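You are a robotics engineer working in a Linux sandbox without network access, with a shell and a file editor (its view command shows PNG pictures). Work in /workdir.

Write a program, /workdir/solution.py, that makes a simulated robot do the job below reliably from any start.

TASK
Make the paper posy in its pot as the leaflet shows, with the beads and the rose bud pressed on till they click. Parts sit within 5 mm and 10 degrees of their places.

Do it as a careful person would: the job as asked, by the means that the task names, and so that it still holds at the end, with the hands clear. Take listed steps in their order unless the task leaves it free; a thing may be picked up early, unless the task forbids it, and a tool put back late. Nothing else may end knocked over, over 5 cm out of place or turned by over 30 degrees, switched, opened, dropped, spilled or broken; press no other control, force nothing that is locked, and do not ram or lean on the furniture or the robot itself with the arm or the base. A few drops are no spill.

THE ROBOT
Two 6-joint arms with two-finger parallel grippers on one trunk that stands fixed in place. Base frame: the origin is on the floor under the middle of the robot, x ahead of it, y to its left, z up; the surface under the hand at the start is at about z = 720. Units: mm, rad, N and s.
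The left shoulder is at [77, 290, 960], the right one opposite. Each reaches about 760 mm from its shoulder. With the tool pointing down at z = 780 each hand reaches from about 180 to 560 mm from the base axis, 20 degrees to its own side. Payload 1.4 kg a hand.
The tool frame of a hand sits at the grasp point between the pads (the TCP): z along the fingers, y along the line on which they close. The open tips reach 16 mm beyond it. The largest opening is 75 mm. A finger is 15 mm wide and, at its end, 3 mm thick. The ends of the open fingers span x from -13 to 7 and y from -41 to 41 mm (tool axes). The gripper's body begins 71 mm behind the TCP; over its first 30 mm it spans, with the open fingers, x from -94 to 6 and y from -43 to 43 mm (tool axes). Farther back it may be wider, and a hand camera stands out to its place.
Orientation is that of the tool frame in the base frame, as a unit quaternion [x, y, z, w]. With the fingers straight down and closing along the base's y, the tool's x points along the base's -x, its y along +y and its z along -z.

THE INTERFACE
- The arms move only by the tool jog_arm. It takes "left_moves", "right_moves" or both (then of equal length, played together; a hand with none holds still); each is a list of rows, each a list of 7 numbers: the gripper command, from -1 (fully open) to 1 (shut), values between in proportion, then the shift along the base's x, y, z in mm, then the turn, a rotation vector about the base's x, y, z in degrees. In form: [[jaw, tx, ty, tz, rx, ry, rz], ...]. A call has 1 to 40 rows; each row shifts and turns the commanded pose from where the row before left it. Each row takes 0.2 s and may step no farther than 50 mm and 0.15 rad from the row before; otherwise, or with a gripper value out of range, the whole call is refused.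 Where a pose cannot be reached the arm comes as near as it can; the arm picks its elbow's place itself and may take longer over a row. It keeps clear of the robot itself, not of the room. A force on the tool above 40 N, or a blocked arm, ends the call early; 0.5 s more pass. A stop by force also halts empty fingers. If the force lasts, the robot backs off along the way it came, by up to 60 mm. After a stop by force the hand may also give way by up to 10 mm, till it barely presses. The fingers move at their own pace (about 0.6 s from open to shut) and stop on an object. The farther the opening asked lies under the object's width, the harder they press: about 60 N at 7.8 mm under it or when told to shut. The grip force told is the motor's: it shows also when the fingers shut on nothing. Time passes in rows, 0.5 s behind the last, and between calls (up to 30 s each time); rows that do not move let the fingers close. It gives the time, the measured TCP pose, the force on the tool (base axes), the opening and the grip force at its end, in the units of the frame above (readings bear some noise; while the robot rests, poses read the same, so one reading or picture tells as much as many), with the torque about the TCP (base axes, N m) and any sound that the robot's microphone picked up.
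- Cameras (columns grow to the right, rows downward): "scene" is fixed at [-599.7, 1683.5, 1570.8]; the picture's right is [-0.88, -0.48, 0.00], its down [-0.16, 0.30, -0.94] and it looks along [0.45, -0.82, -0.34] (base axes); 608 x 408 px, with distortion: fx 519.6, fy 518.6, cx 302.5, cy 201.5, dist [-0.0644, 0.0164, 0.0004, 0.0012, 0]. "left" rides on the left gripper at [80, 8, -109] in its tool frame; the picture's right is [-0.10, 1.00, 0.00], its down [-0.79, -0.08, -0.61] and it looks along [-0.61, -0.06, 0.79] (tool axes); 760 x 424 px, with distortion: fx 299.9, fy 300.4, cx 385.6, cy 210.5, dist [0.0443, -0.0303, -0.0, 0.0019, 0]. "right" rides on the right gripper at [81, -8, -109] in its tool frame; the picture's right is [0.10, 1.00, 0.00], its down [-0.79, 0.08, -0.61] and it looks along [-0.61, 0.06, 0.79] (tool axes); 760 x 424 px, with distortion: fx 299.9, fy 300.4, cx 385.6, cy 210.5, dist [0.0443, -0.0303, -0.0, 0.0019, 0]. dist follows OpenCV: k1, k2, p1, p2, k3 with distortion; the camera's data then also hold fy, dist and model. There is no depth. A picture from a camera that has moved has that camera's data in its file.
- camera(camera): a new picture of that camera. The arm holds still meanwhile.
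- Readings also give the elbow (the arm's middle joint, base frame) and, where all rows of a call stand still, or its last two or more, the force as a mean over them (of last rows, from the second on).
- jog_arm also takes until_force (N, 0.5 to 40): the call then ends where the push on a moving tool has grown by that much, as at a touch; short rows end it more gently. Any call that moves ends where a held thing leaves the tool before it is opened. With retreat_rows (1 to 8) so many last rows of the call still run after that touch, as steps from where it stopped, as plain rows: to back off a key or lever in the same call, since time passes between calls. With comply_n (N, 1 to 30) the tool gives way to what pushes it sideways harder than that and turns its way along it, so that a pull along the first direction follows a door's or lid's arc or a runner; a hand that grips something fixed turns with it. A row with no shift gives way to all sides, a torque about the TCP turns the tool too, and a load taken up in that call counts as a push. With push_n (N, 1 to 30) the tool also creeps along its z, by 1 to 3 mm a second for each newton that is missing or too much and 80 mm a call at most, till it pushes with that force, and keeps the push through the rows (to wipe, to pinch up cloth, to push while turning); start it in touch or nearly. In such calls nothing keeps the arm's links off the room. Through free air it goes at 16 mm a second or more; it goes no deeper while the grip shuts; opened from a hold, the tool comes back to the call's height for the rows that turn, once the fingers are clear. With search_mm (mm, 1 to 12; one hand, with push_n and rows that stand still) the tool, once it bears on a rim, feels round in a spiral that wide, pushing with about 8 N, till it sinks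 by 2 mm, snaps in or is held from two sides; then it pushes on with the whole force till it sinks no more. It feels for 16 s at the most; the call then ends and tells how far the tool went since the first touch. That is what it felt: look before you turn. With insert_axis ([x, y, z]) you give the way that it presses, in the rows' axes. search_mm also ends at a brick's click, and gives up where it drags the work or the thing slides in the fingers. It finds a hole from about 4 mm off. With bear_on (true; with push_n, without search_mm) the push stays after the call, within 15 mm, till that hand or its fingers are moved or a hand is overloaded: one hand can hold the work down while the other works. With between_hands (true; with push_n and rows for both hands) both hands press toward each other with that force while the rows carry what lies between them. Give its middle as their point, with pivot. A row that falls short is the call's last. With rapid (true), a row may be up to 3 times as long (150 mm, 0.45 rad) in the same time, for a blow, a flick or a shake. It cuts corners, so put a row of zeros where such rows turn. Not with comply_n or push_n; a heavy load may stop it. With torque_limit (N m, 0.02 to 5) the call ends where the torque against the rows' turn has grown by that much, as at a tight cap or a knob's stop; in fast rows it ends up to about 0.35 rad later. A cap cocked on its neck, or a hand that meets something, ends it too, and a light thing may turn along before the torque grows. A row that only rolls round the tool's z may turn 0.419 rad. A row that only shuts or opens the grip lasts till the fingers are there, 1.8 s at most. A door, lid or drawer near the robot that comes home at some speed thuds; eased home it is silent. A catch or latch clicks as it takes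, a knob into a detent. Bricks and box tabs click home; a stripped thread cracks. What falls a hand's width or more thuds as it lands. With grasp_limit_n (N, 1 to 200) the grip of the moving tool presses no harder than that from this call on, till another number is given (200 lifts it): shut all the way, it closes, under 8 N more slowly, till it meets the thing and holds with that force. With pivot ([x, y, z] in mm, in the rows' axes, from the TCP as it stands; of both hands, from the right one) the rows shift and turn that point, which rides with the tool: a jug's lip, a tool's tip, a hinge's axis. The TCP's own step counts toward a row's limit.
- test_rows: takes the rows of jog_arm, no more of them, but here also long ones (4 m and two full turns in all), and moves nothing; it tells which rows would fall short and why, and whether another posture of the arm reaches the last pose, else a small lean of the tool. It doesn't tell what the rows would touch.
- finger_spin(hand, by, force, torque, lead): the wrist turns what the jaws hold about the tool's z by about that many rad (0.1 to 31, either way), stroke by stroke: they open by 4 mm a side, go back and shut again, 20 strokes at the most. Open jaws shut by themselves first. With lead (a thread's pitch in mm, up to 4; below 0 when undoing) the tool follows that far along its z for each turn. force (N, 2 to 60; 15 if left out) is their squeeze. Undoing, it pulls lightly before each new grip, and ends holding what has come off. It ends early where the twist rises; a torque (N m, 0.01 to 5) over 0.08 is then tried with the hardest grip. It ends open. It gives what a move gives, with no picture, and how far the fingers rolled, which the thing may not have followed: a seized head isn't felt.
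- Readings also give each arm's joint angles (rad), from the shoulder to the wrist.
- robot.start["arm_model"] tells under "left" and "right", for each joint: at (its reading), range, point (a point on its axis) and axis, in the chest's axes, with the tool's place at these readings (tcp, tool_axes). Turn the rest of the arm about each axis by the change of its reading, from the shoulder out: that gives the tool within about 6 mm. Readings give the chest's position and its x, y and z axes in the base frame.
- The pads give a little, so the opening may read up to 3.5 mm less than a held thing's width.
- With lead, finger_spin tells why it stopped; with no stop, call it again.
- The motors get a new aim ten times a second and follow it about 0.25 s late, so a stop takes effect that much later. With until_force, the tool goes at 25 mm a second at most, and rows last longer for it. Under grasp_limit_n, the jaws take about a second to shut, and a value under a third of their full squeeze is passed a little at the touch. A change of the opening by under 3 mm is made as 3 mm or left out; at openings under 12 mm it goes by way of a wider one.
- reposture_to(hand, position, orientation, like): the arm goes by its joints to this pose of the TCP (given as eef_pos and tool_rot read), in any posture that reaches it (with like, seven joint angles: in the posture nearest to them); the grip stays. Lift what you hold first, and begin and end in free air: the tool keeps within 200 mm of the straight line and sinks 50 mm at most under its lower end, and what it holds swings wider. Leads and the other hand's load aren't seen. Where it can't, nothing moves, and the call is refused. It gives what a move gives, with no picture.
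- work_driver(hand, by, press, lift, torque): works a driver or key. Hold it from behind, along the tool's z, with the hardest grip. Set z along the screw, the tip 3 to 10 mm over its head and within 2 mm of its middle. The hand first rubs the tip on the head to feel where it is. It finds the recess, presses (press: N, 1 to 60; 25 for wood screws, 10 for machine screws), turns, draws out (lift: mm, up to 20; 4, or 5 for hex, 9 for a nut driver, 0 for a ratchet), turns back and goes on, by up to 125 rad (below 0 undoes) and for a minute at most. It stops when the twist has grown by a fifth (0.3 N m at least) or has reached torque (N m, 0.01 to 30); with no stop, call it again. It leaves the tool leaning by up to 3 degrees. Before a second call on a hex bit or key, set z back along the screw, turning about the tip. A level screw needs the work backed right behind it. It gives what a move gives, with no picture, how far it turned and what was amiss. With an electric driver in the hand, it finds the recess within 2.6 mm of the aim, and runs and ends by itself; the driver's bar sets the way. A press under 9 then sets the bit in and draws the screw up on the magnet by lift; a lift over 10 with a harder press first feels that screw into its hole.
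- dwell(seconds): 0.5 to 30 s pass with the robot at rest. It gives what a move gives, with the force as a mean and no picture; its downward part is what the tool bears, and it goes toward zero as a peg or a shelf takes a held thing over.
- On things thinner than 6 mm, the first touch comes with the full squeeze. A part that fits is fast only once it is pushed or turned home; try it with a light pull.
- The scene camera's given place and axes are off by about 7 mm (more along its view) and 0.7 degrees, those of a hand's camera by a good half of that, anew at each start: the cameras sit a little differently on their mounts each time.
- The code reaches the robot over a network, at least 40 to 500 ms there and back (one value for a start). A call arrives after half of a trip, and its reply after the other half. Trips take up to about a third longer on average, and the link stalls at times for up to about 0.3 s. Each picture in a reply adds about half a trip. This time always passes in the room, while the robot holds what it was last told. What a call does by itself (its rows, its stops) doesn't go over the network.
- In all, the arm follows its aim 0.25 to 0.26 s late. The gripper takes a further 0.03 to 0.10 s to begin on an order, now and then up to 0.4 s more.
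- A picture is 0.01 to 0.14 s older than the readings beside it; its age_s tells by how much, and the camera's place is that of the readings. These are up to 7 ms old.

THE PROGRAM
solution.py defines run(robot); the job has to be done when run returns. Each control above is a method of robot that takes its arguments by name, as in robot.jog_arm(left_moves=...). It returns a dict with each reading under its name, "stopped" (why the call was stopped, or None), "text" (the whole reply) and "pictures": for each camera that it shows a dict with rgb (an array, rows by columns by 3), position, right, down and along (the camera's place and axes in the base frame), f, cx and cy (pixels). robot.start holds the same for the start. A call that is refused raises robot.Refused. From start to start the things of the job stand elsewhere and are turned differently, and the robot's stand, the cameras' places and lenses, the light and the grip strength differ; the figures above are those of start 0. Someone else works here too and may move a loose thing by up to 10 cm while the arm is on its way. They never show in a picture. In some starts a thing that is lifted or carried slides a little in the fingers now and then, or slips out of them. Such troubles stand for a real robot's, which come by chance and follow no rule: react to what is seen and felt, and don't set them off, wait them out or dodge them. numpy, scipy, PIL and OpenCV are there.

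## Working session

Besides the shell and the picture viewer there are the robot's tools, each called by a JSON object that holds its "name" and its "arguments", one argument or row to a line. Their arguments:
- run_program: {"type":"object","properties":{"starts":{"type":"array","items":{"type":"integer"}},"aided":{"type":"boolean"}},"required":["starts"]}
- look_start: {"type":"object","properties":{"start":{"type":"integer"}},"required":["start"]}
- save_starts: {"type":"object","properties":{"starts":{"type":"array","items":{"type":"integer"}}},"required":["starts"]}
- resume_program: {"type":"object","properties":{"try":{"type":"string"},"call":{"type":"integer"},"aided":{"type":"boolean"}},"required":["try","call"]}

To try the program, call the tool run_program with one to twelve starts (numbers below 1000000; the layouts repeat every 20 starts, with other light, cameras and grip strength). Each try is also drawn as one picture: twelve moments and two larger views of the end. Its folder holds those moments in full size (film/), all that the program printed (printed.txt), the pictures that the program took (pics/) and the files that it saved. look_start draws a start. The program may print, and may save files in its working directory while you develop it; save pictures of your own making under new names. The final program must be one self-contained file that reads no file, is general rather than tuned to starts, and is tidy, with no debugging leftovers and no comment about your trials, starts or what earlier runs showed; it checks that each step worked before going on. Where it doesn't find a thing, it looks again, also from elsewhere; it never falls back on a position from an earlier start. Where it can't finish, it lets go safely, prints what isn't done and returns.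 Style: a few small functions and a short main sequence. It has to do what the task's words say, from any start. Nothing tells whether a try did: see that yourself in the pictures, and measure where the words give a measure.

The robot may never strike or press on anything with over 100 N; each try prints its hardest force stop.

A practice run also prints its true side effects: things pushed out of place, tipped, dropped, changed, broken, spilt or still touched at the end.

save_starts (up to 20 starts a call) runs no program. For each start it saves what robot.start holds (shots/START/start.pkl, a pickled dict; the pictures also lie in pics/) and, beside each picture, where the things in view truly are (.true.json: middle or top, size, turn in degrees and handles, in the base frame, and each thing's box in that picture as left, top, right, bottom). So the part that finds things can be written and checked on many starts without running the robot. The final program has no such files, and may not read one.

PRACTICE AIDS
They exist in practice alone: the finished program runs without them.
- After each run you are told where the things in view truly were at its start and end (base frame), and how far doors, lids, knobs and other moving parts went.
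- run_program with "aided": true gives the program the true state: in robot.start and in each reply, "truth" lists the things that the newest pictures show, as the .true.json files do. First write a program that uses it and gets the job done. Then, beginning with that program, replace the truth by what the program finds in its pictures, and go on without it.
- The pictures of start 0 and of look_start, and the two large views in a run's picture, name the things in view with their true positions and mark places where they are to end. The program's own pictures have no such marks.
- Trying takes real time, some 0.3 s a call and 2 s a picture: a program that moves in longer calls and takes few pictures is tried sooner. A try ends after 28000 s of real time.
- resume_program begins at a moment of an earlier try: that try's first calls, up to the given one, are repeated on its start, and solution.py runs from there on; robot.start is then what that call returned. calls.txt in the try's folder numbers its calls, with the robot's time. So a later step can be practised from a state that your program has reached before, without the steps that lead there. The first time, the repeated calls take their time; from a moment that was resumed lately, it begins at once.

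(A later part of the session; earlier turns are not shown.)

View /workdir/view/strip.png

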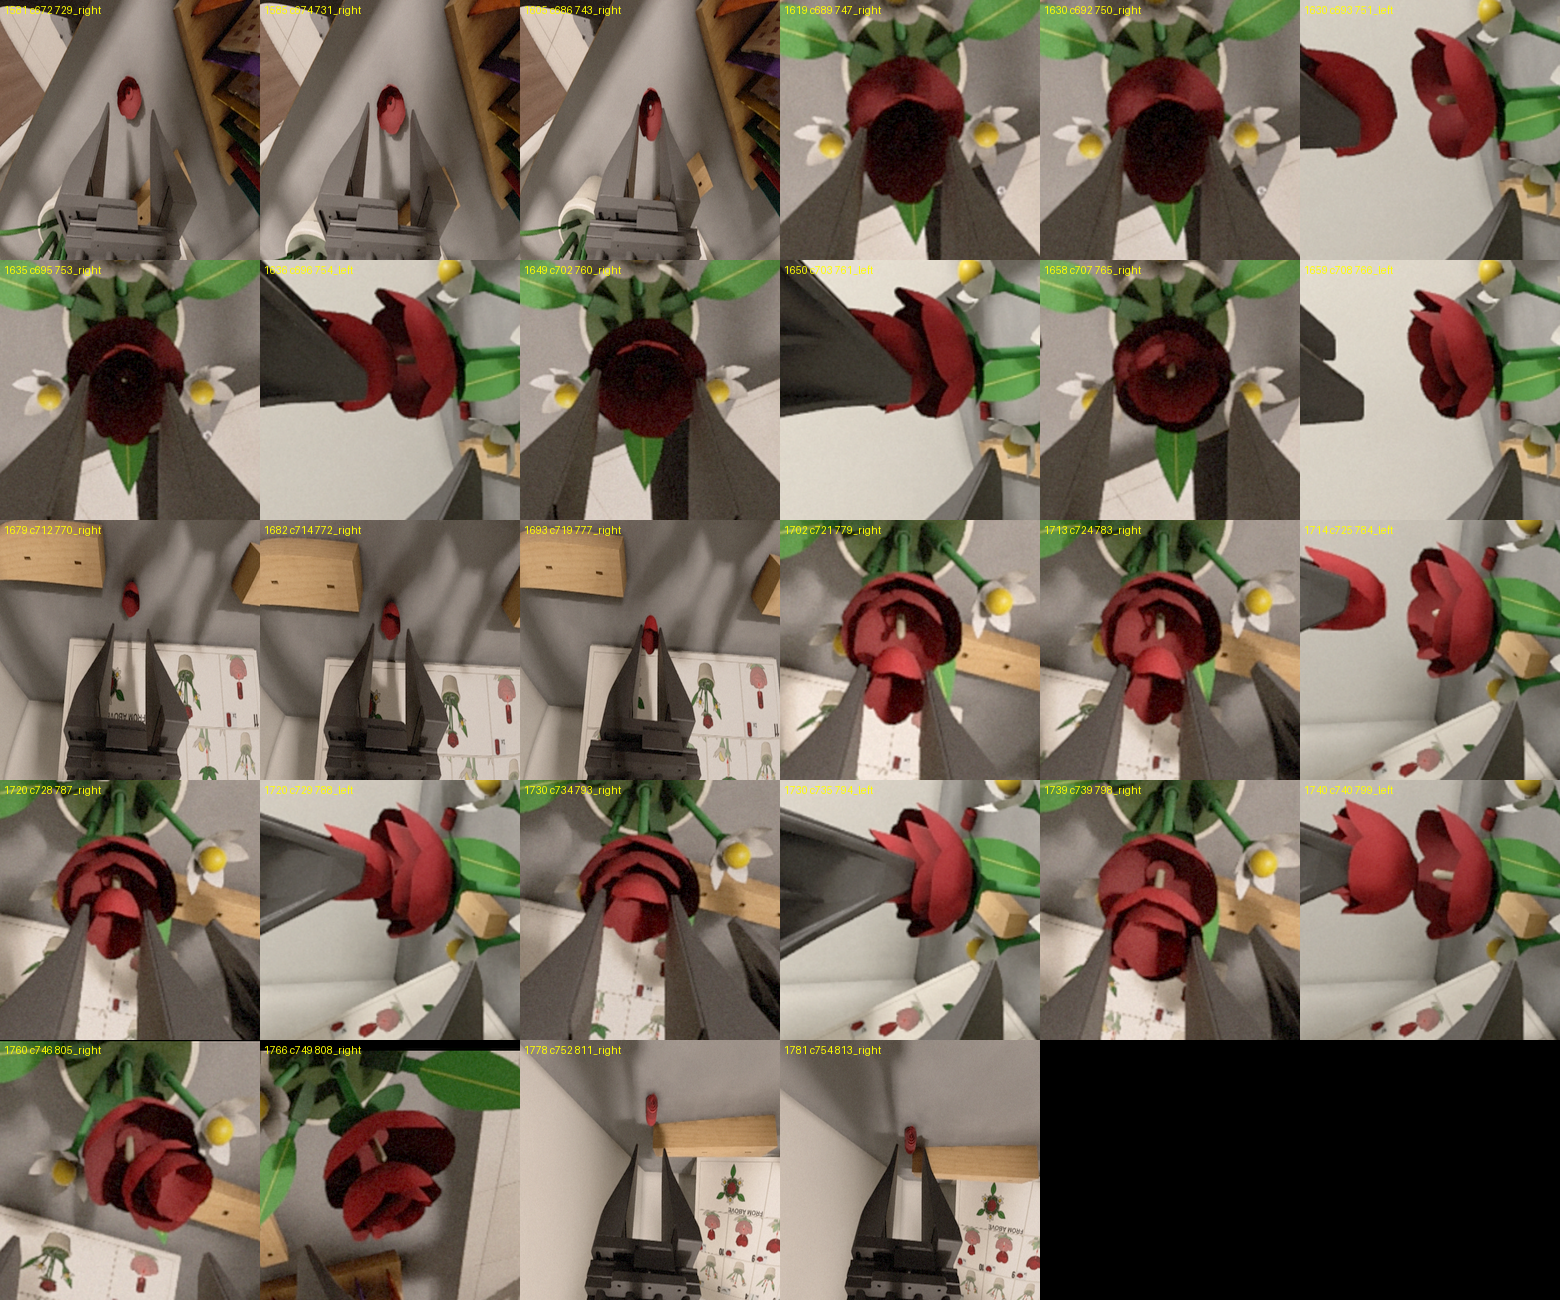

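```bash
cd /workdir; cat dev/src/d_arm.py; sed -n 1,136p dev/src/b_shapes.py
```

```text
# ---------------------------------------------------------------- the arms

LINKS = [shift(), shift(x=20), shift(z=264), shift(245, 0, 60), shift(z=-74), shift()]
AXES = np.array([Z, Y, Y, Y, X, Z])
STRAIGHT = np.array([0, 0, 1, 1, 1, 0]) * np.pi / 2
DOWN = about(Y, 180)
FLANGE = DOWN @ shift(44, 0, 166.3)
LOWEST = np.array([-1.0, -0.9, 0.36, -1.52, 0.2, -2.04])
HIGHEST = np.array([1.7, 2.04, 2.8, 1.52, 2.94, 2.04])
WEIGHTS = np.array([0, 14.4, 9.6, 4.5, 3.4, 6.9])
CENTRES = np.array([(0, 0, 0, 1), (0, 0, 132, 1), (122, 0, 30, 1), (0, 0, -74, 1), (0, 0, -20, 1), (-5, 0, -75, 1)])
SAG = np.array([0, 0.055, 0, 0.4, 1.0, 0]) * DEG                  # rad per N m that the readings don't show
GIVE = 1 / np.array([70, 70, 62, 15, 15, 12])                     # rad per N m between order and reading
FRICTION = np.array([3, 5.5, 5.5, 4.5, 4, 4]) / 1000              # rad that a moving joint trails its order
PLAY = 0.0023                                                     # rad of backlash each way in the first joint
TRAIL = 0.8 * FRICTION + PLAY * np.eye(6)[0]


def foot_of(side):
    return shift(60, -300 * side, 960)


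def senses(side):
    return np.array([side, 1, 1, 1, -side, -side])


def frames(side, joints):
    """The poses of an arm's six links and of its tool, for one or many sets of joint angles."""
    t, chain = foot_of(side), []
    for link, axis, angle in zip(LINKS, AXES, np.moveaxis((joints - STRAIGHT) * senses(side), -1, 0)):
        k = pose(axes=np.cross(np.eye(3), axis)) - np.diag([0, 0, 0, 1])
        t = t @ link @ (np.eye(4) + np.multiply.outer(np.sin(angle), k) + np.multiply.outer(1 - np.cos(angle), k @ k))
        chain.append(t)
    return np.stack(chain + [t @ FLANGE], -3)


def joints_for(side, tool):
    """The joint angles for one or many poses of the tool; nan where the arm is too short."""
    wrist = inverse(foot_of(side)) @ tool @ inverse(FLANGE)
    ahead, aside, up = np.moveaxis(wrist[..., :3, 3], -1, 0)
    swing = np.arctan2(aside, ahead)
    outward, across = (np.cos(a)[..., None] * wrist[..., 0, :3] + np.sin(a)[..., None] * wrist[..., 1, :3]
                       for a in (swing, swing + np.pi / 2))
    pitch = np.arctan2(outward[..., 2], wrist[..., 2, 2])
    x, z = np.hypot(ahead, aside) - 20 + 74 * np.sin(pitch), up + 74 * np.cos(pitch)
    span, upper, fore = np.hypot(x, z), 264, np.hypot(245, 60)
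    with np.errstate(invalid="ignore"):
        shoulder = np.arctan2(x, z) - np.arccos((upper ** 2 + span ** 2 - fore ** 2) / (2 * upper * span))
        elbow = np.pi - np.arccos((upper ** 2 + fore ** 2 - span ** 2) / (2 * upper * fore)) + np.arctan2(60, 245)
    return np.stack([side * swing, shoulder, elbow, pitch + np.pi - shoulder - elbow,
                     np.pi / 2 + side * np.arcsin(np.clip(across[..., 2], -1, 1)),
                     -side * np.arctan2(across[..., 0], across[..., 1])], -1)


def levers(side, chain, points):
    """How points (one for each link, or one for all) move per radian of each joint: joint, point, xyz."""
    axes = np.einsum("jab,jb->ja", chain[:6, :3, :3], AXES) * senses(side)[:, None]
    return np.cross(axes[:, None], np.atleast_2d(points) - chain[:6, None, :3, 3])


def weight_torques(side, joints):
    chain = frames(side, joints)
    centres = np.einsum("jab,jb->ja", chain[:6, :3], CENTRES)
    return -np.triu(levers(side, chain, centres)[..., 2]) @ WEIGHTS / 1000


class Arm:
    """Where an arm truly is, by its readings and its calibrated errors, and the orders that take it elsewhere."""

    def __init__(self, name, start):
        self.name, self.side = name, 1 if name == "right" else -1
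        self.errors = np.array([np.zeros(6), SAG, np.zeros(6), np.zeros(6)])   # joints, sag, camera mount, arm's foot
        self.play, self.swing, self.jaw, self.held, self.grip = 0.0, None, -1.0, None, None
        self.bias, self.heading, self.push = np.zeros(6), np.zeros(6), np.zeros(3)
        self.read(start)
        self.order = self.motors
        picture = start["pictures"][name]
        axes = Rotation.from_matrix(np.transpose([picture["right"], picture["down"], picture["along"]])).as_matrix()
        self.given_mount = inverse(frames(self.side, self.motors)[-1]) @ pose(picture["position"], axes)

    def read(self, reply):
        axes = Rotation.from_quat(reply[self.name + "_tool_rot"]).as_matrix()
        self.motors = joints_for(self.side, pose(reply[self.name + "_eef_pos"], axes))
        if not self.motors[2] > LOWEST[2]:
            self.motors = np.delete(reply[self.name + "_joint angles"], 2)
        self.opening = reply[self.name + "_width"]
        self.force = np.array(reply[self.name + "_force"])
        self.torque = np.array(reply[self.name + "_torque"])  #dev
        self.take_up_play(self.motors[0])

    def take_up_play(self, swing):
        if self.swing is not None:
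            self.play = np.clip(self.play - (swing - self.swing), -PLAY, PLAY)
        self.swing = swing

    @property
    def posture(self):
        """The readings with the backlash, and the torques that the arm's weight puts on its joints."""
        return self.motors + np.eye(6)[0] * self.play, weight_torques(self.side, self.motors)

    def true_joints(self, readings, torques):
        return readings + self.errors[0] + self.errors[1] * torques

    @property
    def joints(self):
        return self.true_joints(*self.posture)

    @property
    def footing(self):
        return foot_of(self.side) @ displace(self.errors[3]) @ inverse(foot_of(self.side))

    @property
    def mount(self):
        return nudge(self.given_mount, self.errors[2])

    def tool_at(self, joints):
        return self.footing @ frames(self.side, joints)[..., -1, :, :]

    @property
    def tool(self):
        return self.tool_at(self.joints)

    pose = tool

    @property
    def carried(self):
        """Points on the held thing and on what rides on it, in the tool's frame."""
        if self.held is None:
            return np.zeros((0, 3))
        skin = np.concatenate([carry(thing.pose, thing.shape.skin) for thing in self.held.family()])
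        return carry(inverse(self.tool), skin[::len(skin) // 400 + 1])

    def reach(self, tool):
        return joints_for(self.side, inverse(self.footing) @ tool)

    def slack(self, joints):
        """How far the nearest joint is from its limit, or the wrist from being over the arm's foot (rad); -1 out of reach."""
        motors = joints - self.errors[0]
        upper, fore, hand = np.moveaxis(np.cumsum(motors[..., 1:4], axis=-1), -1, 0)
        radius = 20 + 264 * np.sin(upper) + 245 * np.sin(fore) - 60 * np.cos(fore) + 74 * np.sin(hand)
        return np.nan_to_num(np.minimum(np.minimum(motors - LOWEST, HIGHEST - motors).min(-1), (radius - 80) / 250), nan=-1)

    def motors_for(self, joints):
        rough = joints - self.errors[0]
        return rough - self.errors[1] * weight_torques(self.side, rough)

    def deflection(self, joints, force):
        """The angles by which the orders must lead for the fingertips to exert this force."""
        chain = self.footing @ frames(self.side, joints)
        return GIVE * (levers(self.side, chain, carry(chain[-1], 12 * Z))[:, 0] @ force) / 1000

    def take_bearings(self):
        """Corrects the order that the arm is thought to have by where it has come to rest in free air."""
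        off = self.motors + 0.8 * FRICTION * self.heading + self.deflection(self.joints, self.push) - self.order
        miss = np.linalg.norm(twist_between(*frames(self.side, np.array([self.order, self.order + off]))[:, -1])[:3])
        note("  bearings", miss) if miss > 6 else None  #dev
        self.order = self.order + off * (1 if miss > 15 else 0 if self.push.any() else 0.35)

    def rows_to(self, orders):
        rows = []
        for order in orders:
            a, b = frames(self.side, np.array([self.order, order]))[:, -1]
            step = twist_between(a, b)
            count = int(max(np.linalg.norm(step[:3]) / 45, np.linalg.norm(step[3:]) / 0.14)) + 1
            rows += [[self.jaw, *map(float, step / count / IN_DEGREES)]] * count
            self.order = order
        return rows


class Trouble(Exception):
    """A step has gone wrong."""


class Robot:
    """The two arms and the calls that move them."""

    def __init__(self, link):
        self.link, self.clicks, self.time = link, 0, 0.0
        self.arms = self.right, self.left = Arm("right", link.start), Arm("left", link.start)

    def other(self, arm):
        return self.left if arm is self.right else self.right

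    def jog(self, arm, rows, **options):
        for first in range(0, len(rows), 40):
            try:
                reply = self.link.jog_arm(**{arm.name + "_moves": rows[first:first + 40]}, **options)
            except self.link.Refused as refusal:
                reply = dict(self.link.dwell(seconds=0.5), stopped=str(refusal))
            for each in self.arms:
                each.read(reply)
            self.clicks += "snap" in reply["text"] or "click" in reply["text"]
            self.time = reply["t"]
            heard(reply)
            if reply["stopped"] or "out of reach" in reply["text"]:
                load = np.clip(-arm.force[2], 0, max(arm.push[2], 0))
                arm.order, arm.bias = arm.motors + arm.deflection(arm.joints, load * Z), np.zeros(6)
                raise Trouble(f"the {arm.name} arm was stopped: {reply['stopped'] or 'out of reach'}")

    def follow(self, arm, path, rest=1):
        """Runs through a list of true joint angles, one a row, with the orders ahead by friction and push."""
        if (arm.slack(np.array(path)) < 0).any():
            raise Trouble(f"the {arm.name} arm can't reach that far")
        orders = []
        for joints, step in zip(path, np.diff([arm.joints, *path], axis=0)):
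            arm.heading = np.clip(arm.heading + step / 0.0005, -1, 1)
            orders.append(arm.motors_for(joints) + TRAIL * arm.heading + arm.bias + arm.deflection(joints, arm.push))
            if abs(joints[0] - path[-1][0]) > 4 * PLAY:
                arm.take_up_play(joints[0] - arm.errors[0, 0])
        self.jog(arm, arm.rows_to(orders) + [[arm.jaw, 0, 0, 0, 0, 0, 0]] * rest)
        trace(arm, path[-1])

    def settle(self, arm, tool, tolerance, point=15 * Z, across=np.eye(3), tries=8):
        """Goes straight to a pose, and again till a point of the tool is within tolerance of its place."""
        for count in range(tries):
            self.follow(arm, straight(arm, arm.tool, tool))
            miss = np.linalg.norm(across @ (carry(tool, point) - carry(arm.tool, point)))
            if miss < tolerance * (1 + 0.15 * count):
                break
            if miss > 3 and np.linalg.norm(arm.force) > 20 + np.linalg.norm(arm.push):
                arm.bias = np.zeros(6)
                raise Trouble(f"something is in the way of the {arm.name} hand")
            arm.bias = arm.bias + (0.6 if miss > 3 else 0.35) * (arm.reach(tool) - arm.joints)
        self.miss = miss  #dev

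    def open(self, arm, width):
        arm.jaw = max(1 - (width + 0.4) / 37.5, -1.0)
        self.jog(arm, [[arm.jaw, 0, 0, 0, 0, 0, 0]] * 3)

    def shut(self, arm, force):
        arm.jaw = 1.0
        for count in (9, 2, 4, 4):
            before = arm.opening
            self.jog(arm, [[arm.jaw, 0, 0, 0, 0, 0, 0]] * count, grasp_limit_n=force)
            if before - arm.opening < 0.5:
                break

    def look(self, arm):
        picture = self.link.camera(camera=arm.name)["pictures"][arm.name]
        view = View(picture, arm.tool @ arm.mount, gripper(round(arm.opening)).triangles(arm.tool))
        view.arm, view.posture, view.tool, view.picture = arm, arm.posture, arm.tool, picture
        view.other_hand = gripper(round(self.other(arm).opening)).triangles(self.other(arm).tool)
        return view




# ---------------------------------------------------------------- shapes

RED, GREEN, YELLOW, PALE, DARK, WOOD = range(6)


class Shape:
    """A mesh of coloured pieces; each piece is a grid of points whose rows are closed loops."""

    def __init__(self, *pieces):
        self.corners = np.concatenate([grid.reshape(-1, 3) for grid, _ in pieces])
        faces, colours, first = [], [], 0
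        for grid, colour in pieces:
            here = first + np.arange(grid.size // 3).reshape(grid.shape[:2])
            onward = np.roll(here, -1, 1)
            for triple in ((here[:-1], onward[:-1], onward[1:]), (here[:-1], onward[1:], here[1:])):
                faces.append(np.stack(triple, -1).reshape(-1, 3))
                colours.append(np.repeat(np.broadcast_to(colour, len(grid) - 1), grid.shape[1]))
            first += here.size
        self.faces, self.colours = np.concatenate(faces), np.concatenate(colours)
        meeting = {}
        for number, face in enumerate(self.faces.tolist()):
            for edge in itertools.combinations(sorted(face), 2):
                meeting.setdefault(edge, []).append(number)
        self.edges = np.array(list(meeting))
        self.sides = np.array([(numbers[0], numbers[-1]) for numbers in meeting.values()])
        a, b, c = np.moveaxis(self.corners[self.faces], 1, 0)
        normals = unit(np.cross(b - a, c - a))
        one, other = self.sides.T
        self.sharp = ((one == other) | (self.colours[one] != self.colours[other])
                      | ((normals[one] * normals[other]).sum(1) < 0.65))

    def triangles(self, t):
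        return carry(t, self.corners)[self.faces]

    def squashed(self, direction, factor):
        shape = copy.copy(self)
        shape.corners = self.corners + (factor - 1) * np.outer(self.corners @ direction, direction)
        return shape

    def skin(self):
        """Points some 2.5 mm apart, all over the surface."""
        points = []
        for a, b, c in self.corners[self.faces]:
            u, v = (np.linspace(0, 1, int(np.linalg.norm(edge) / 2) + 2)[:, None] for edge in (b - a, c - b))
            points.append((a + u[:, None] * (b - a + v * (c - b))).reshape(-1, 3))
        points = np.concatenate(points)
        return points[np.unique(np.round(points / 2.5), axis=0, return_index=True)[1]]


def lathe(profile, steps=20):
    """The grid of a profile of (radius, height) pairs, turned about z."""
    radius, height = np.array(profile, float).T
    angle = np.arange(steps) * 2 * np.pi / steps
    radius = np.maximum(radius, 0.01) * 2 / (1 + np.cos(np.pi / steps))
    return np.dstack([np.outer(radius, np.cos(angle)), np.outer(radius, np.sin(angle)), np.outer(height, np.ones(steps))])


def boxes(sections):
    """The grid through rectangles given as (x from, x to, y from, y to, z)."""
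    return np.array([[(a, c, z), (b, c, z), (b, d, z), (a, d, z)] for a, b, c, d, z in sections], float)


def petals(count, foot, bend, tip, notch, bluntness):
    """A bowl along the curve foot, bend, tip (radius, height), with its edge cut into petals down to notch."""
    across = np.tile([0, 0.25, 0.5, 0.75, 1, 0.75, 0.5, 0.25], count)
    s = np.linspace(0, 1, 5)[:, None, None] * (1 - (1 - notch) * across ** bluntness)[:, None]
    radius, height = np.moveaxis((1 - s) ** 2 * foot + 2 * s * (1 - s) * bend + s ** 2 * tip, -1, 0)
    angle = np.arange(len(across)) * 2 * np.pi / len(across)
    return np.dstack([radius * np.cos(angle), radius * np.sin(angle), height])


def bowl(colour, hub_height, *petal_form):
    hub = lathe([(7, 0), (7, hub_height), (2.2, hub_height), (2.2, 0)], 16)
    return Shape((petals(*petal_form), colour), (hub, [colour, colour, DARK]))


def stem(collar, length):
    profile = [(0, 0), (3, 0), (3, collar - 8), (7, collar), (1.8, collar), (1.8, length - 2), (0.8, length), (0, length)]
    return Shape((lathe(profile, 14), [GREEN] * 4 + [PALE] * 3))


def leaf():
    outline = [(0, 0), (2.2, 0), (4, 3), (4, 34), (8.8, 40), (13.8, 50), (16.2, 60), (16.1, 70), (14.1, 80),
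               (10.7, 90), (6.3, 100), (0.2, 112.3)]
    return Shape((boxes([(-1, 1, -half, half, z) for half, z in outline]), GREEN))


def bead():
    latitude = np.linspace(-0.9, np.pi / 2, 9)
    return Shape((lathe([(0, 0), *zip(7.6 * np.cos(latitude), 5.95 + 7.6 * np.sin(latitude))], 16), YELLOW))


# The mouths of the pot's sockets, z pointing out of them.
MIDDLE_SOCKET = shift(z=85)
ROUND_SOCKETS = [about(Z, 120 * k) @ shift(28.7, 0, 83.1) @ about(Y, 23.2) for k in range(3)]
FLAT_SOCKETS = [about(Z, 120 * k + 60) @ shift(43.2, 0, 78.5) @ about(Y, 44) for k in range(3)]


def pot():
    body = lathe([(36.4, 0), (47.1, 50.9), (50, 50.9), (50, 60), (44.7, 60), (0, 60)], 36)
    tube = lathe([(5.8, -28), (5.8, 0), (4.05, 0), (4.05, -12)], 14)
    sleeve = boxes([(-a, a, -b, b, z) for a, b, z in ((3.3, 6.45, -30), (3.3, 6.45, 0), (1.43, 4.47, 0), (1.43, 4.47, -12))])
    return Shape((body, [PALE] * 4 + [GREEN]), *[(carry(t, tube), GREEN) for t in (MIDDLE_SOCKET, *ROUND_SOCKETS)],
                 *[(carry(t, sleeve), GREEN) for t in FLAT_SOCKETS])


def racks():
    return Shape(*[(boxes([(-a, a, y - 95, y + 95, 0), (-a, a, y - 95, y + 95, 27.2), (0, 0, y, y, 27.2)]), WOOD)
                   for a, y in ((18.1, -200), (20.1, 200))])


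FINGER = np.array([(-5.9, 5.8, 0.2, 3, 14.9), (-28, 5.8, 0.8, 7.6, -10.6), (-43.6, 6, 2, 14.2, -27.5),
                   (-61.5, 6.2, 3.7, 20.7, -43.6), (-90, 7, 3.7, 24, -48), (-90, 7, 3.7, 24, -62)])


@functools.lru_cache(None)
def gripper(opening):
    finger = boxes([FINGER[0] * [1, 1, 0, 0, 1], *FINGER]) + Y * opening / 2
    body = boxes([(-44, -44, 0, 0, -60), (-94, 8, -52, 52, -60), (-94, 8, -52, 52, -86), (-76, -12, -32, 32, -86),
                  (-76, -12, -32, 32, -190)])
    return Shape((finger, DARK), (finger * [1, -1, 1], DARK), (body, DARK))


POT, RACKS, LEAF, BEAD = pot(), racks(), leaf(), bead()
SHORT_STEM, LONG_STEM = stem(75, 89), stem(102, 130)
FLOWER = bowl(PALE, 5, 6, (5, 0), (17.9, 7.2), (23.7, 16.9), 0.39, 1.12)
CALYX = bowl(GREEN, 3.5, 5, (5, 0), (20.4, 0), (26.4, 9.3), 0.28, 1.14)
LARGE_CUP = bowl(RED, 4, 5, (2, 0), (26.4, -0.5), (28.5, 25.8), 0.88, 1.9)
MIDDLE_CUP = bowl(RED, 4, 5, (4.2, 0), (21.7, 2), (20.85, 25.6), 0.89, 2.3)
SMALL_CUP = bowl(RED, 4, 4, (4, 0), (14.3, -0.4), (14.3, 24.3), 0.91, 1.9)
BUD = Shape((lathe([(0, 0), (7.1, 0), (8.3, 1.2), (8.3, 24), (5.1, 27.2), (0, 27.2)], 16), RED))
```

```bash
cd /workdir && cat dev/src/h_plan.py; python tools/strip_pics.py runs/031_start50 330 380 2000,0,3000 60 520
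```

```text
# ---------------------------------------------------------------- planning

LIFT, SET_DOWN = 42, (10, 25, 42)
ANY_TURN, TILTS = range(0, 360, 15), (-25, -12, 0, 10, 20, 28, 35)


class Grip:
    """The ways to take a part: with its point contact between the fingers and depth mm from their tips, which keep
    above what lies floor mm under it, at any of the turns, tilts and leans. The part is width mm wide there and is
    squeezed with force N; the fingers come open by one of the spares more. An awkward grip is come to aslant, the
    others along the part's axis."""

    def __init__(self, contact, width, force, depth, turns=ANY_TURN, tilts=TILTS, floor=99.0, flips=(0,), frame=np.eye(4),
                 spares=(18, 10)):
        self.contact, self.width, self.force, self.depth, self.floor = contact, width, force, depth, floor
        self.turns, self.flips, self.frame, self.soft = turns, flips, frame, force < 8
        self.awkward, self.lengths, self.openings = False, SET_DOWN, np.minimum(width + np.array(spares), 75)
        self.set_out(tilts, (0,))

    def set_out(self, tilts, leans):
        options = []
        for flip, lean, tilt in itertools.product(self.flips, leans, tilts):
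            aside = 3.5 * np.sin(tilt * DEG) * (self.floor < 10)
            room = self.floor - 1 - (6 - abs(aside)) * np.sin(abs(tilt) * DEG) - (self.width / 2 + 5) * np.sin(abs(lean) * DEG)
            reach = np.clip(room / np.cos(tilt * DEG), min(self.depth, 1.5), self.depth)
            tool = pose(self.contact) @ about(Z, flip) @ about(X, lean) @ about(Y, -tilt) @ DOWN @ shift(-aside, 0, reach - 15)
            options.append((tool, abs(tilt) + 2 * abs(lean)))
        tools, tilts = map(np.array, zip(*options))
        self.tools = np.concatenate([self.frame @ about(Z, spin) @ tools for spin in self.turns])
        self.tilts = np.tile(tilts, len(self.turns))

    def stretched(self, leans):
        """The same grip with many more attitudes, for a part that is hard to get at."""
        grip = copy.copy(self)
        grip.awkward, grip.lengths, grip.turns = True, (10, 25), range(0, 360, 6) if self.turns is ANY_TURN else self.turns
        grip.openings = np.r_[self.openings, self.width + 6]
        grip.set_out(range(-46, 57, 4), leans)
        return grip

    def ways(self, way, tools):
        """The directions from which the hand comes to these poses, for a part that comes away along the given one."""
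        _, across, along = np.moveaxis(tools[..., :3, :3], -1, 0)
        return unit(way - across * (across @ way)[..., None] - along) if self.awkward else way


GRIPS = {
    POT: Grip((0, 0, 81), 11.6, 60, 4, tilts=(0, 15, 30, 42)),
    LEAF: Grip((0, 0, 72), 2, 25, 9, (90, 270), TILTS[2:]),
    SHORT_STEM: Grip((0, 0, 85), 3.6, 40, 9, tilts=(*TILTS, 42), floor=7.7),
    LONG_STEM: Grip((0, 0, 118), 3.6, 40, 11, tilts=(*TILTS, 42), floor=14),
    FLOWER: Grip((0, 0, 16.5), 47.4, 3, 8, range(30, 390, 60), floor=16),
    CALYX: Grip((8.2, 0, 9), 50.2, 3, 6, range(0, 360, 72), floor=9, flips=(0, 180)),
    LARGE_CUP: Grip((0, 0, 20), 56, 3, 5),
    MIDDLE_CUP: Grip((0, 0, 20), 42, 3, 4),
    SMALL_CUP: Grip((0, 0, 20), 28.6, 3, 4),
    BEAD: Grip((0, 0, 6), 15.2, 45, 3.2, tilts=TILTS[:-1], floor=5.5),
    BUD: Grip((10, 0, 8.3), 16.6, 15, 5, (0,), (-33, *TILTS, 42), 8.3, (0, 180), inverse(ON_ITS_SIDE))}
LEANS = {POT: (0,), FLOWER: (-6, 0, 6), CALYX: (-5, 0, 5), BUD: range(-24, 25, 6)}
AWKWARD = {shape: grip.stretched(LEANS.get(shape, (-12, -6, 0, 6, 12))) for shape, grip in GRIPS.items()}
BUD_FROM_ABOVE = Grip((0, 0, 24.5), 16.6, 40, 3, tilts=(-12, 0, 10, 20), floor=4, spares=(5,))


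class Seat:
    """Where a part belongs: on its host at this pose, in one of the spins. Its foot meets the host entry mm higher,
    and it is let go higher by one of the drops."""

    def __init__(self, host, local, entry, drops=(1,), spins=ANY_TURN, clicks=False):
        self.host, self.local, self.entry, self.drops, self.spins, self.clicks = host, local, entry, drops, spins, clicks
        self.clicked = False

    @property
    def pose(self):
        return self.host.pose @ self.local

    def goals(self, drop):
        return np.array([self.pose @ shift(z=drop) @ about(Z, spin) for spin in self.spins])

    def offset(self, thing):
        """How far the thing's foot is beside and above the seat, and by how many degrees it leans."""
        within = inverse(self.pose) @ thing.pose
        return np.linalg.norm(within[:2, 3]), within[2, 3], angle_between(within[:3, 2], Z)


class Plan:
    """An arm, its grip, the tool's pose in the part's frame, the opening to come with and the part's pose at its goal."""

    def __init__(self, arm, grip, hold, opening, goal, merit):
        self.arm, self.grip, self.hold, self.opening, self.goal, self.merit = arm, grip, hold, opening, goal, merit


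def ease(space, arm, tools, opening, way, lengths):
    """How freely the hand gets to each of these poses, coming down the given way; below 0 where it can't."""
    gaps, slack = space.rate(arm, tools, opening)
    score = np.where(gaps > 0.2, np.minimum(gaps + 4.5, 8), -9)
    for length in lengths:
        live = score > 0
        moved = tools[live]
        moved[:, :3, 3] += length * np.broadcast_to(way, (*tools.shape[:-2], 3))[live]
        gaps, spare = space.rate(arm, moved, opening)
        score[live], slack[live] = np.minimum(score[live], np.where(gaps > 0.5, gaps + 1, -9)), np.minimum(slack[live], spare)
    return np.where(score > 0, score + 12 * np.minimum(slack, 0.3), -9)


def picks(scene, thing, arm, grip):
    """The holds that the arm can take on the thing: for each, how freely and with what opening. Holds like those
    that have failed are rated lower."""
    if arm.held is thing and thing.pose is not None:
        return np.array([inverse(thing.local)]), np.array([12.0]), np.array([arm.opening])
    merits = np.full((1, len(grip.tools)), 12.0)
    if arm.held not in (None, thing) or isinstance(thing.parent, Arm) and thing.pose is not None:
        merits = -merits
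    elif thing.pose is not None:
        space, ways = scene.space(tight=grip.awkward), grip.ways(scene.way_to(thing), thing.pose @ grip.tools)
        merits = np.array([ease(space, arm, thing.pose @ grip.tools, opening, ways, grip.lengths) - 1.5 * k
                           for k, opening in enumerate(grip.openings)])
    rated = merits.max(0) - 0.05 * grip.tilts
    for hold in thing.tried:
        rated -= 3 * ramp((grip.tools[:, :3, :3] * hold[:3, :3]).sum((1, 2)), 2.4, 3)
    usable = sorted(np.flatnonzero(merits.max(0) > 0), key=lambda k: -rated[k])[:12 if grip.awkward else None]
    return grip.tools[usable], rated[usable], grip.openings[merits.argmax(0)][usable]


def easiest_grip(scene, thing):
    """The part's usual grip, or its awkward one where that leaves more room, and the arms that can take it so."""
    for grip in (GRIPS[thing.form], AWKWARD[thing.form]):
        merits = np.array([max(picks(scene, thing, arm, grip)[1], default=-9) for arm in scene.robot.arms])
        if merits.max() > 8:
            break
    return grip, [arm for arm, merit in zip(scene.robot.arms, merits) if merit > max(merits.max() - 3, -9)]


def plan_move(scene, thing, goals, way=None, lengths=None, grip=None):
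    """The best way to take a thing and to let it go at one of the goals, which it nears down the way or which are on
    the table; or None. A thing whose pose isn't known counts as free to take."""
    grip, best = grip or GRIPS[thing.form], None
    space = scene.space([thing], tight=grip.awkward)
    for arm in scene.robot.arms:
        holds, merits, openings = picks(scene, thing, arm, grip)
        if not len(holds):
            continue
        tools = goals @ holds[:, None]
        if way is None:
            puts = ease(space, arm, tools, grip.width + 10, grip.ways(scene.bench[:3, 2], tools), grip.lengths)
        else:
            puts = ease(space, arm, tools, grip.width + 4, way, lengths)
        merit = np.minimum(merits[:, None], puts) + 0.4 * merits[:, None] + 0.2 * puts
        k, g = np.unravel_index(np.where(puts > 0, merit, -99).argmax(), merit.shape)
        if puts[k, g] > 0 and (best is None or merit[k, g] > best.merit):
            best = Plan(arm, grip, holds[k], openings[k], goals[g], merit[k, g])
    return best


def plan_fit(scene, thing, seat):
    """The best way to bring a thing to its seat, with as little drop as the fingers leave room for; or None."""
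    plans = []
    for drop in seat.drops:
        plan = plan_move(scene, thing, seat.goals(drop), seat.pose[:3, 2], (8, 20, seat.entry + 20 - drop))
        if plan is not None:
            plan.merit -= 0.5 * (drop - seat.drops[0])
            plans.append(plan)
            if plan.merit > FAIR:
                break
    return max(plans, key=lambda plan: plan.merit, default=None)


def merit_of(plan):
    return -50 if plan is None else plan.merit


def pair_off(scene, things, seats):
    """The pairs of thing and seat that are easiest all told, each with its plan; the easiest pair comes first."""
    plans = {(thing, seat): plan_fit(scene, thing, seat) for thing in things for seat in seats}
    pairs = max((list(zip(things, order)) for order in itertools.permutations(seats)),
                key=lambda pairs: sum(min(merit_of(plans[pair]), FAIR) + 0.1 * merit_of(plans[pair]) for pair in pairs))
    return [(*pair, plans[pair]) for pair in sorted(pairs, key=lambda pair: -merit_of(plans[pair]))]


FAIR = 13


@functools.lru_cache(None)
def attitudes():
    return np.array([aimed((0, 0, 0), *angles) for angles in
                     itertools.product(range(-165, 181, 15), range(-24, 73, 12), (-50, -25, 0, 25, 50))])


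def viewpoints(arm, point, distances):
    """Tool poses from which the hand's camera shows the point clear of the fingers, and the camera's places."""
    rays = unit(np.array([(x, y, 1) for x, y in ((0, -0.36), (-0.5, -0.36), (0.5, -0.36))])) @ arm.mount[:3, :3].T
    offsets = np.array([arm.mount[:3, 3] + distance * ray for distance in distances for ray in rays])
    tools = np.repeat(attitudes()[:, None], len(offsets), 1)
    tools[..., :3, 3] = point - np.einsum("aij,oj->aoi", attitudes()[:, :3, :3], offsets)
    tools = tools.reshape(-1, 4, 4)
    tools = tools[arm.slack(arm.reach(tools)) > 0.1]
    return tools, (tools @ arm.mount)[:, :3, 3]


def plan_view(scene, arm, marks, cost, without=(), postures=(), distances=(150, 190, 240, 300)):
    """Postures, the best first, from which the arm sees the marks while the other arm takes the given postures; cost
    rates the directions from the marks to the eye."""
    other, point = scene.robot.other(arm), np.mean(marks, 0)
    tools, eyes = viewpoints(arm, point, distances)
    joints = arm.reach(tools)
    costs = cost(unit(eyes - point)) + np.linalg.norm(eyes - point, axis=1) / 100 + 0.25 * abs(joints - arm.joints).max(1)
    order = np.argsort(costs)[:1200]
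    order = order[scene.space((), other, postures).gap(arm, joints[order], arm.opening) > 13]
    blinds = [gripper(round(other.opening)).triangles(other.tool_at([*postures, other.joints][0])),
              LEAFLET.triangles(scene.leaflet)]
    blinds = np.concatenate(blinds + [thing.shape.triangles(thing.pose) for thing in scene.placed(without)
                                      if np.linalg.norm(thing.centre - point) < thing.radius + 150])
    for mark in marks if len(order) else ():
        costs[order] += 6 / len(marks) * (cast(blinds, mark, unit(eyes[order] - mark))[0] < distances[0])
    return joints[order[np.argsort(costs[order])]]


def distance_from(arm, places):
    return np.linalg.norm((places - foot_of(arm.side)[:3, 3])[..., :2], axis=-1)


def room_on_table(scene, without):
    """Level poses all over the table, and how far each is from the table's edge, the furniture and the things."""
    spots = grid_of(np.arange(-225, 100, 10.0), np.arange(-390, 350, 10.0)).reshape(-1, 2)
    points = np.concatenate([carry(inverse(scene.bench) @ thing.pose, thing.shape.skin[::4])
                             for thing in scene.standing(without)])
    x, y = spots.T
    room = np.min([cKDTree(points[:, :2]).query(spots)[0], x + 245, 80 - x, y + 400, 345 - y], axis=0)
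    return np.array([scene.bench @ shift(*spot) for spot in spots]), room


def spread_out(places, costs, apart, count):
    """The cheapest places, each that far from the cheaper ones."""
    costs = costs.copy()
    for _ in range(count):
        if np.isfinite(costs.min()):
            place = places[costs.argmin()]
            costs[np.linalg.norm(places[:, :3, 3] - place[:3, 3], axis=1) < apart] = np.inf
            yield place


def plan_free_fit(scene, thing, seat):
    """The best way to bring a part to its seat if it could be taken anyhow."""
    with scene.imagined():
        thing.lose()
        return plan_fit(scene, thing, seat)


def plan_relay(scene, thing, onward=None):
    """A plan that sets a loose part down clear of the posy, and so that it can be taken as the onward plan needs."""
    grip, takers = easiest_grip(scene, thing)
    if not takers:
        return None
    places, room = room_on_table(scene, [thing])
    spots, space = places[:, :3, 3], scene.space([thing])
    reach = np.min([distance_from(arm, spots) for arm in takers], axis=0)
    later = distance_from(onward.arm if onward else scene.robot.right, spots)
    costs = abs(reach - 370) + 0.5 * abs(later - 370) - 4 * np.minimum(room - thing.radius, 45)
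    costs[(room < thing.radius + 12) | (np.linalg.norm((spots - scene.pot_place[:3, 3])[:, :2], axis=1) < POSY_RADIUS)] = np.inf
    plans, turns = [], np.array([about(Z, angle) @ thing.rest for angle in ANY_TURN])
    for place in spread_out(places, costs, 40, 60):
        goals = place @ turns
        if onward:
            goals = goals[ease(space, onward.arm, goals @ onward.hold, onward.opening, scene.bench[:3, 2], SET_DOWN) > 7]
        if len(goals) and (plan := plan_move(scene, thing, goals, grip=grip)):
            plans.append(plan)
            if plan.merit > FAIR or len(plans) > 3:
                break
    return max(plans, key=merit_of, default=None)


def hook(thing, yaw, pitch, roll):
    """The tool pose that puts the shut fingertips down just beyond the hub of a flat part."""
    tool = aimed((0, 0, 0), yaw, pitch) @ about(Z, roll)
    tips = carry(tool, grid_of((-5.8, 0, 5.8), (-3, 0, 3), [15]).reshape(-1, 3))
    edge = tips[tips[:, 2] < tips[:, 2].min() + 2]
    return pose(carry(thing.pose, 1.2 * Z) + carry(about(Z, yaw), 13.5 * X) - [*edge.mean(0)[:2], edge[:, 2].min()]) @ tool


def plan_drag(scene, thing):
    """An arm, its pose with the fingertips hooked behind the hub of a flat part, and a step that pulls the part nearer."""
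    space, up, plans = scene.space([thing], tight=True), scene.bench[:3, 2], []
    rolls = (0, *range(-100, -59, 10), *range(60, 101, 10))
    angles = np.array(list(itertools.product(range(-90, 91, 3), range(0, 63, 3), rolls)))
    tools = np.array([hook(thing, *row) for row in angles])
    skin = carry(shift(z=6) @ thing.pose, thing.form.skin[::5])
    for arm in scene.robot.arms:
        merits = ease(space, arm, tools, 0, up, (10, 25))
        merits -= 0.05 * angles[:, 1] + 0.1 * abs((angles[:, 2] + 45) % 90 - 45)
        for k, angle, length in itertools.product(np.argsort(-merits)[:30], (0, -12, 12), (65, 40, 25)):
            step = carry(about(Z, angles[k, 0] + angle), -length * X)
            path = straight(arm, tools[k], pose(step) @ tools[k], 10)
            gain = distance_from(arm, thing.centre) - distance_from(arm, thing.centre + step)
            if merits[k] > -8 and arm.slack(path).min() > 0.06:
                gap = space.gap(arm, path, 0, carry(inverse(tools[k]), skin)).min()
                if gap > 0:
                    plans.append((min(gap, merits[k]) + gain / 20 - abs(angle) / 8, arm, tools[k], step))
    if not plans:
        raise Trouble(f"there is no way to get at the {thing.name}")
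    return max(plans, key=lambda plan: plan[0])[1:]


POSY_RADIUS = 135
3
```

View /workdir/view/strip.png

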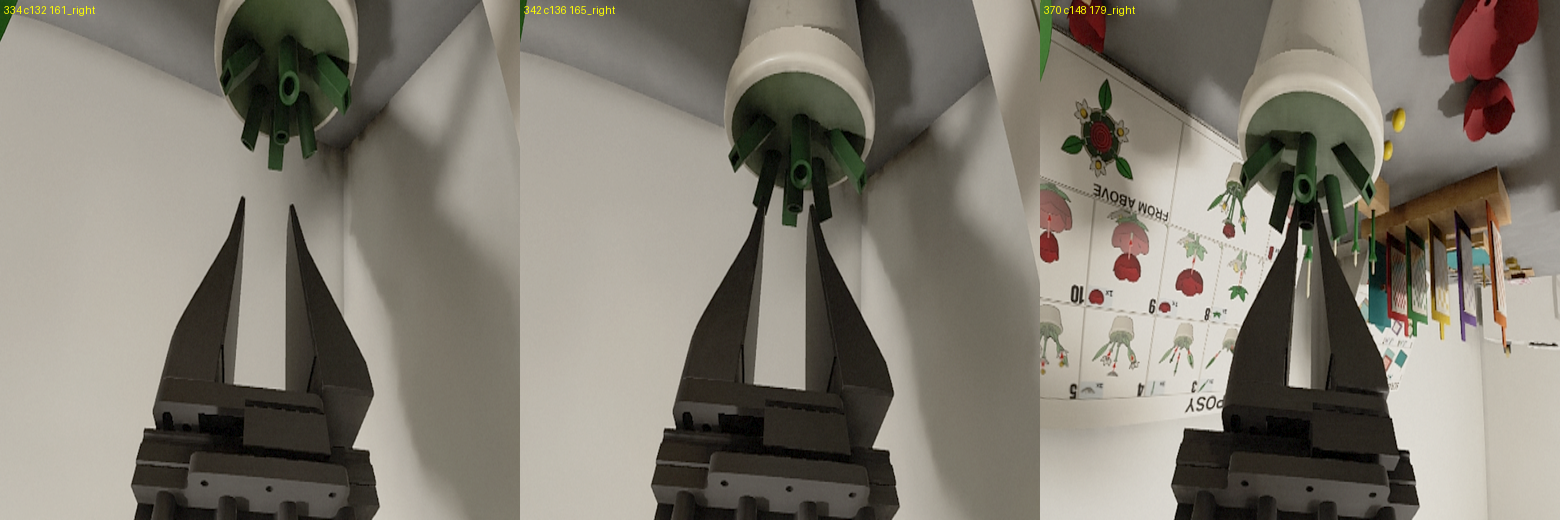

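```bash
cd /workdir && cat dev/src/f_space.py && cat > solution.py <<'E'
import numpy as np
def show(tag, r):
    print(tag, r['t'], np.round(r['right_eef_pos'],1), np.round(r['right_force'],1), np.round(r['right_torque'],2), np.round(r['right_joint angles'],3), np.round(r['right_elbow']), r['right_width'], r.get('stopped'), flush=True)
def run(robot):
    show('start', robot.start); print(robot.start['right_tool_rot'])
    robot.camera(camera='scene')
    for k in range(16):
        r = robot.jog_arm(right_moves=[[1,0,0,5,0,0,0]]+[[1,0,0,0,0,0,0]]*3)
        show(k, r)
        if r['stopped'] or np.linalg.norm(r['right_force'])>28: break
    robot.camera(camera='scene'); robot.camera(camera='right'); robot.camera(camera='left')
E
```

```text
# ---------------------------------------------------------------- free space

def balls(a, b, radius):
    count = int(np.linalg.norm(np.subtract(b, a)) / (1.3 * radius)) + 2
    return np.c_[np.linspace(a, b, count), np.full(count, radius)]


LINK_BALLS = [(1, balls((0, 0, 60), (0, 0, 264), 40)), (2, balls((0, 0, 60), (245, 0, 60), 36)),
              (3, balls((0, 0, 0), (70, 0, -20), 34)), (3, balls((45, 0, -74), (70, 0, -74), 38))]


@functools.lru_cache(None)
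def hand_balls(side, opening):
    """Balls (x, y, z, radius) that fill the hand, in the tool's frame."""
    rows = [balls((-81, y, -73), (-5, y, -73), 14) for y in (-41, -20, 0, 20, 41)]
    rows += [balls((-44, 0, -100), (-44, 0, -175), 35), balls((-10, 0, -123), (70, 0, -123), 13),
             balls((86, -16 * side, -120), (86, 0, -120), 22)]
    z = FINGER[0, 4] - 1
    while z > -60:
        back, front, inner, outer = (np.interp(-z, -FINGER[:, 4], column) for column in FINGER.T[:4])
        r = (outer - inner) / 2
        rows += [balls((back + r, y, z), (front - r, y, z), r) for y in np.array([1, -1]) * (opening / 2 + inner + r)]
        z -= max(1.3 * r, 3)
    return np.concatenate(rows)


def arm_balls(arm, joints, opening, carried=np.zeros((0, 3))):
    """Centres (posture, ball, xyz) and radii of the balls that fill an arm and what it carries."""
    chain = arm.footing @ frames(arm.side, np.atleast_2d(joints))
    groups = [*LINK_BALLS, (6, hand_balls(arm.side, round(opening))), (6, np.c_[carried, np.ones(len(carried))])]
    centres = [group[:, :3] @ chain[:, k, :3, :3].transpose(0, 2, 1) + chain[:, k, None, :3, 3] for k, group in groups]
    return np.concatenate(centres, 1), np.concatenate([group[:, 3] for _, group in groups])


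def block(frame, low, high):
    return inverse(frame @ pose(np.add(low, high) / 2)), np.subtract(high, low) / 2


def furniture(bench, leaflet):
    """Blocks for the two walls, the leaflets, the card rack and the robot's trunk."""
    return [block(bench, (-900, -500, -50), (400, -420, 900)), block(bench, (299, -500, -50), (400, 900, 900)),
            block(leaflet, (0, -217, 0), (120, 217, 310)),
            block(bench @ shift(x=88) @ about(Y, 30), (0, 400, 0), (120, 900, 310)),
            block(bench, (-162, 356, 0), (93, 490, 30)), block(bench, (-152, 364, 0), (80, 480, 148)),
            block(np.eye(4), (-300, -390, 0), (150, 390, 915))]


class Space:
    """Tells how far an arm keeps from the table, the furniture, the given points of things and the other arm. In a
    tight space the fingertips may graze the table, and the hand comes closer to everything."""

    def __init__(self, bench, blocks, points, other=None, postures=(), tight=False):
        self.level, self.blocks, self.clouds = inverse(bench @ shift(z=-2 * tight))[2], blocks, [(cKDTree(points), 0)]
        self.margin, self.leeway = (4, 3) if tight else (8, 0)
        if other is not None:
            centres, radii = arm_balls(other, np.array([other.joints, *postures]), other.opening, other.carried)
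            around = unit(grid_of(*[(-1, 0, 1)] * 3).reshape(-1, 3))
            self.clouds.append((cKDTree((centres[:, :, None] + radii[:, None, None] * around).reshape(-1, 3)), 28))

    def gap(self, arm, joints, opening, carried=np.zeros((0, 3)), most=15.0):
        """The least distance for each posture, less what has to be kept from furniture and arm; at most most."""
        centres, radii = arm_balls(arm, joints, opening, carried)
        radii = radii - self.leeway * (radii > 20)
        gaps = np.minimum((centres @ self.level[:3] + self.level[3] - radii).min(1), most)
        for frame, half in self.blocks:
            outside = abs(carry(frame, centres)) - half
            distance = np.linalg.norm(np.maximum(outside, 0), axis=2) + np.minimum(outside.max(2), 0)
            gaps = np.minimum(gaps, (distance - radii - np.minimum(radii, self.margin)).min(1))
        for tree, keep in self.clouds:
            for group in (radii < 7, radii >= 7):
                rest = gaps > -5
                distance = tree.query(centres[rest][:, group], distance_upper_bound=radii[group].max() + keep + most)[0]
                gaps[rest] = np.minimum(gaps[rest], (distance - radii[group]).min(1) - keep)
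        return gaps

    def rate(self, arm, tools, opening):
        """The gap and the joints' slack for an array of tool poses; the gap is -9 where the slack is too small."""
        joints = arm.reach(tools)
        slack = arm.slack(joints)
        gaps, usable = np.full(slack.shape, -9.0), slack > 0.06
        if usable.any():
            distinct, back = np.unique(joints[usable].round(4), axis=0, return_inverse=True)
            gaps[usable] = np.concatenate([self.gap(arm, part, opening) for part in
                                           np.array_split(distinct, len(distinct) // 400 + 1)])[back.ravel()]
        return gaps, slack


def sweep(arm, corners, step=22.0):
    """Postures along straight lines in joint space, about step mm apart at the hand and slower at the end."""
    path = []
    for a, b in zip(corners, corners[1:]):
        tools = arm.tool_at(np.linspace(a, b, 9))
        moves = np.array([twist_between(s, t) for s, t in zip(tools, tools[1:])])
        length = 8 * max(np.linalg.norm(moves[:, :3], axis=1).max(), 210 * np.linalg.norm(moves[:, 3:], axis=1).max(),
                         150 * abs(b - a).max() / 8)
        count = int(length / step) + 1
        shares = np.arange(1, count + 1) / count
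        if count > 1 or length > step / 3:
            shares = np.r_[shares[:-1], 1 - 0.5 / count, 1 - 0.15 / count, 1]
        path += list(a + np.outer(shares, b - a))


def straight(arm, a, b, step=5.0):
    """Postures that take the tool along a straight line from pose a to pose b."""
    twist = twist_between(a, b)
    count = int(max(np.linalg.norm(twist[:3]), 200 * np.linalg.norm(twist[3:])) / step) + 1
    return arm.reach(np.array([nudge(a, twist * share) for share in np.arange(1, count + 1) / count]))


def aimed(place, yaw, pitch, lean=0):
    """A tool pose that heads yaw degrees to the left, pitch forward from straight down and leans sideways."""
    return pose(place) @ about(Z, yaw) @ about(Y, -pitch) @ about(X, lean) @ DOWN


def home(arm):
    return arm.reach(aimed((290, -345 * arm.side, 1170), -10 * arm.side, 45))


def detour(arm, joints, dice):
    """A posture near the given one: lifted and drawn back, or bent toward home, and otherwise changed by chance."""
    tool, size = arm.tool_at(joints), dice.uniform(0.15, 1)
    if dice.random() < 0.5:
        return joints + size * (0.4 * dice.normal(size=6) + dice.random() * (home(arm) - joints))
    ways = np.array([Z, -tool[:3, 2], unit((foot_of(arm.side) - tool)[:3, 3] * [1, 1, 0])])
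    return arm.reach(pose(size * (110 * dice.random(3) ** 2 @ ways + 30 * dice.normal(size=3))) @ tool)


def route(space, arm, goal, effort=500):
    """A clear path of postures to the goal, or None. Trees of detours grow from both ends till they meet."""
    ends, hand = np.array([arm.joints, goal]), (arm.opening, arm.carried)
    gaps, dice = space.gap(arm, ends, *hand), np.random.default_rng()

    def clear(a, b):
        fine = sweep(arm, [a, b], 9.0)[::-1]
        away = np.linalg.norm(arm.tool_at(fine)[:, None, :3, 3] - arm.tool_at(ends)[:, :3, 3], axis=2)
        needed = np.minimum((gaps - 1.5 + 0.1 * away).min(1), 13)
        return all((space.gap(arm, fine[k::6], *hand) >= needed[k::6]).all() for k in range(min(len(fine), 6)))

    def shortened(corners):
        far = next(k for k in range(len(corners) - 1, 0, -1) if k == 1 or clear(corners[0], corners[k]))
        return [corners[0], *(shortened(corners[far:]) if far < len(corners) - 1 else corners[far:])]

    if gaps[1] < -4:
        return None
    if clear(*ends):
        return sweep(arm, ends)
    trees = [[[end]] for end in ends]
    for k in range(effort):
        own, other = trees[k % 2], trees[1 - k % 2]
        branch = own[int(len(own) * dice.random() ** 2)]
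        tip = detour(arm, branch[-1], dice)
        if arm.slack(tip) > 0.05 and clear(branch[-1], tip):
            own.append([*branch, tip])
            for meeting in sorted(other, key=lambda way: np.linalg.norm(way[-1] - tip) * dice.uniform(1, 2))[:2]:
                if clear(tip, meeting[-1]):
                    return sweep(arm, shortened([*own[-1], *meeting[::-1]][::1 - 2 * (k % 2)]))
    return None


# Where each hand looks from at first, for the right one: place, yaw, pitch and lean. The left one's are mirrored.
SURVEY = [((250, -300, 1000), 0, 0, 0), ((290, -300, 975), -35, 5, -12), ((400, -300, 985), -25, 22, -15),
          ((480, -270, 985), 20, 28, 10), ((410, -190, 1020), 55, 18, 0), ((330, -130, 965), -20, -8, 12),
          ((470, -80, 965), -10, 30, -10), ((470, -20, 950), 50, 32, 18), ((340, -10, 925), 85, -6, -14),
          ((290, -90, 1010), 25, 28, -22), ((260, -150, 945), 60, 12, 22)]


def survey(robot):
    views = []
    for arm in robot.arms:
        robot.follow(arm, sweep(arm, [arm.joints, home(arm)]))
    for arm in robot.arms:
        for (x, y, z), yaw, pitch, lean in SURVEY:
            tool = aimed((x, y * arm.side, z), yaw * arm.side, pitch, lean * arm.side)
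            robot.follow(arm, sweep(arm, [arm.joints, arm.reach(tool)]), rest=2)
            views.append(robot.look(arm))
        robot.follow(arm, sweep(arm, [arm.joints, home(arm)]))
    return views
```

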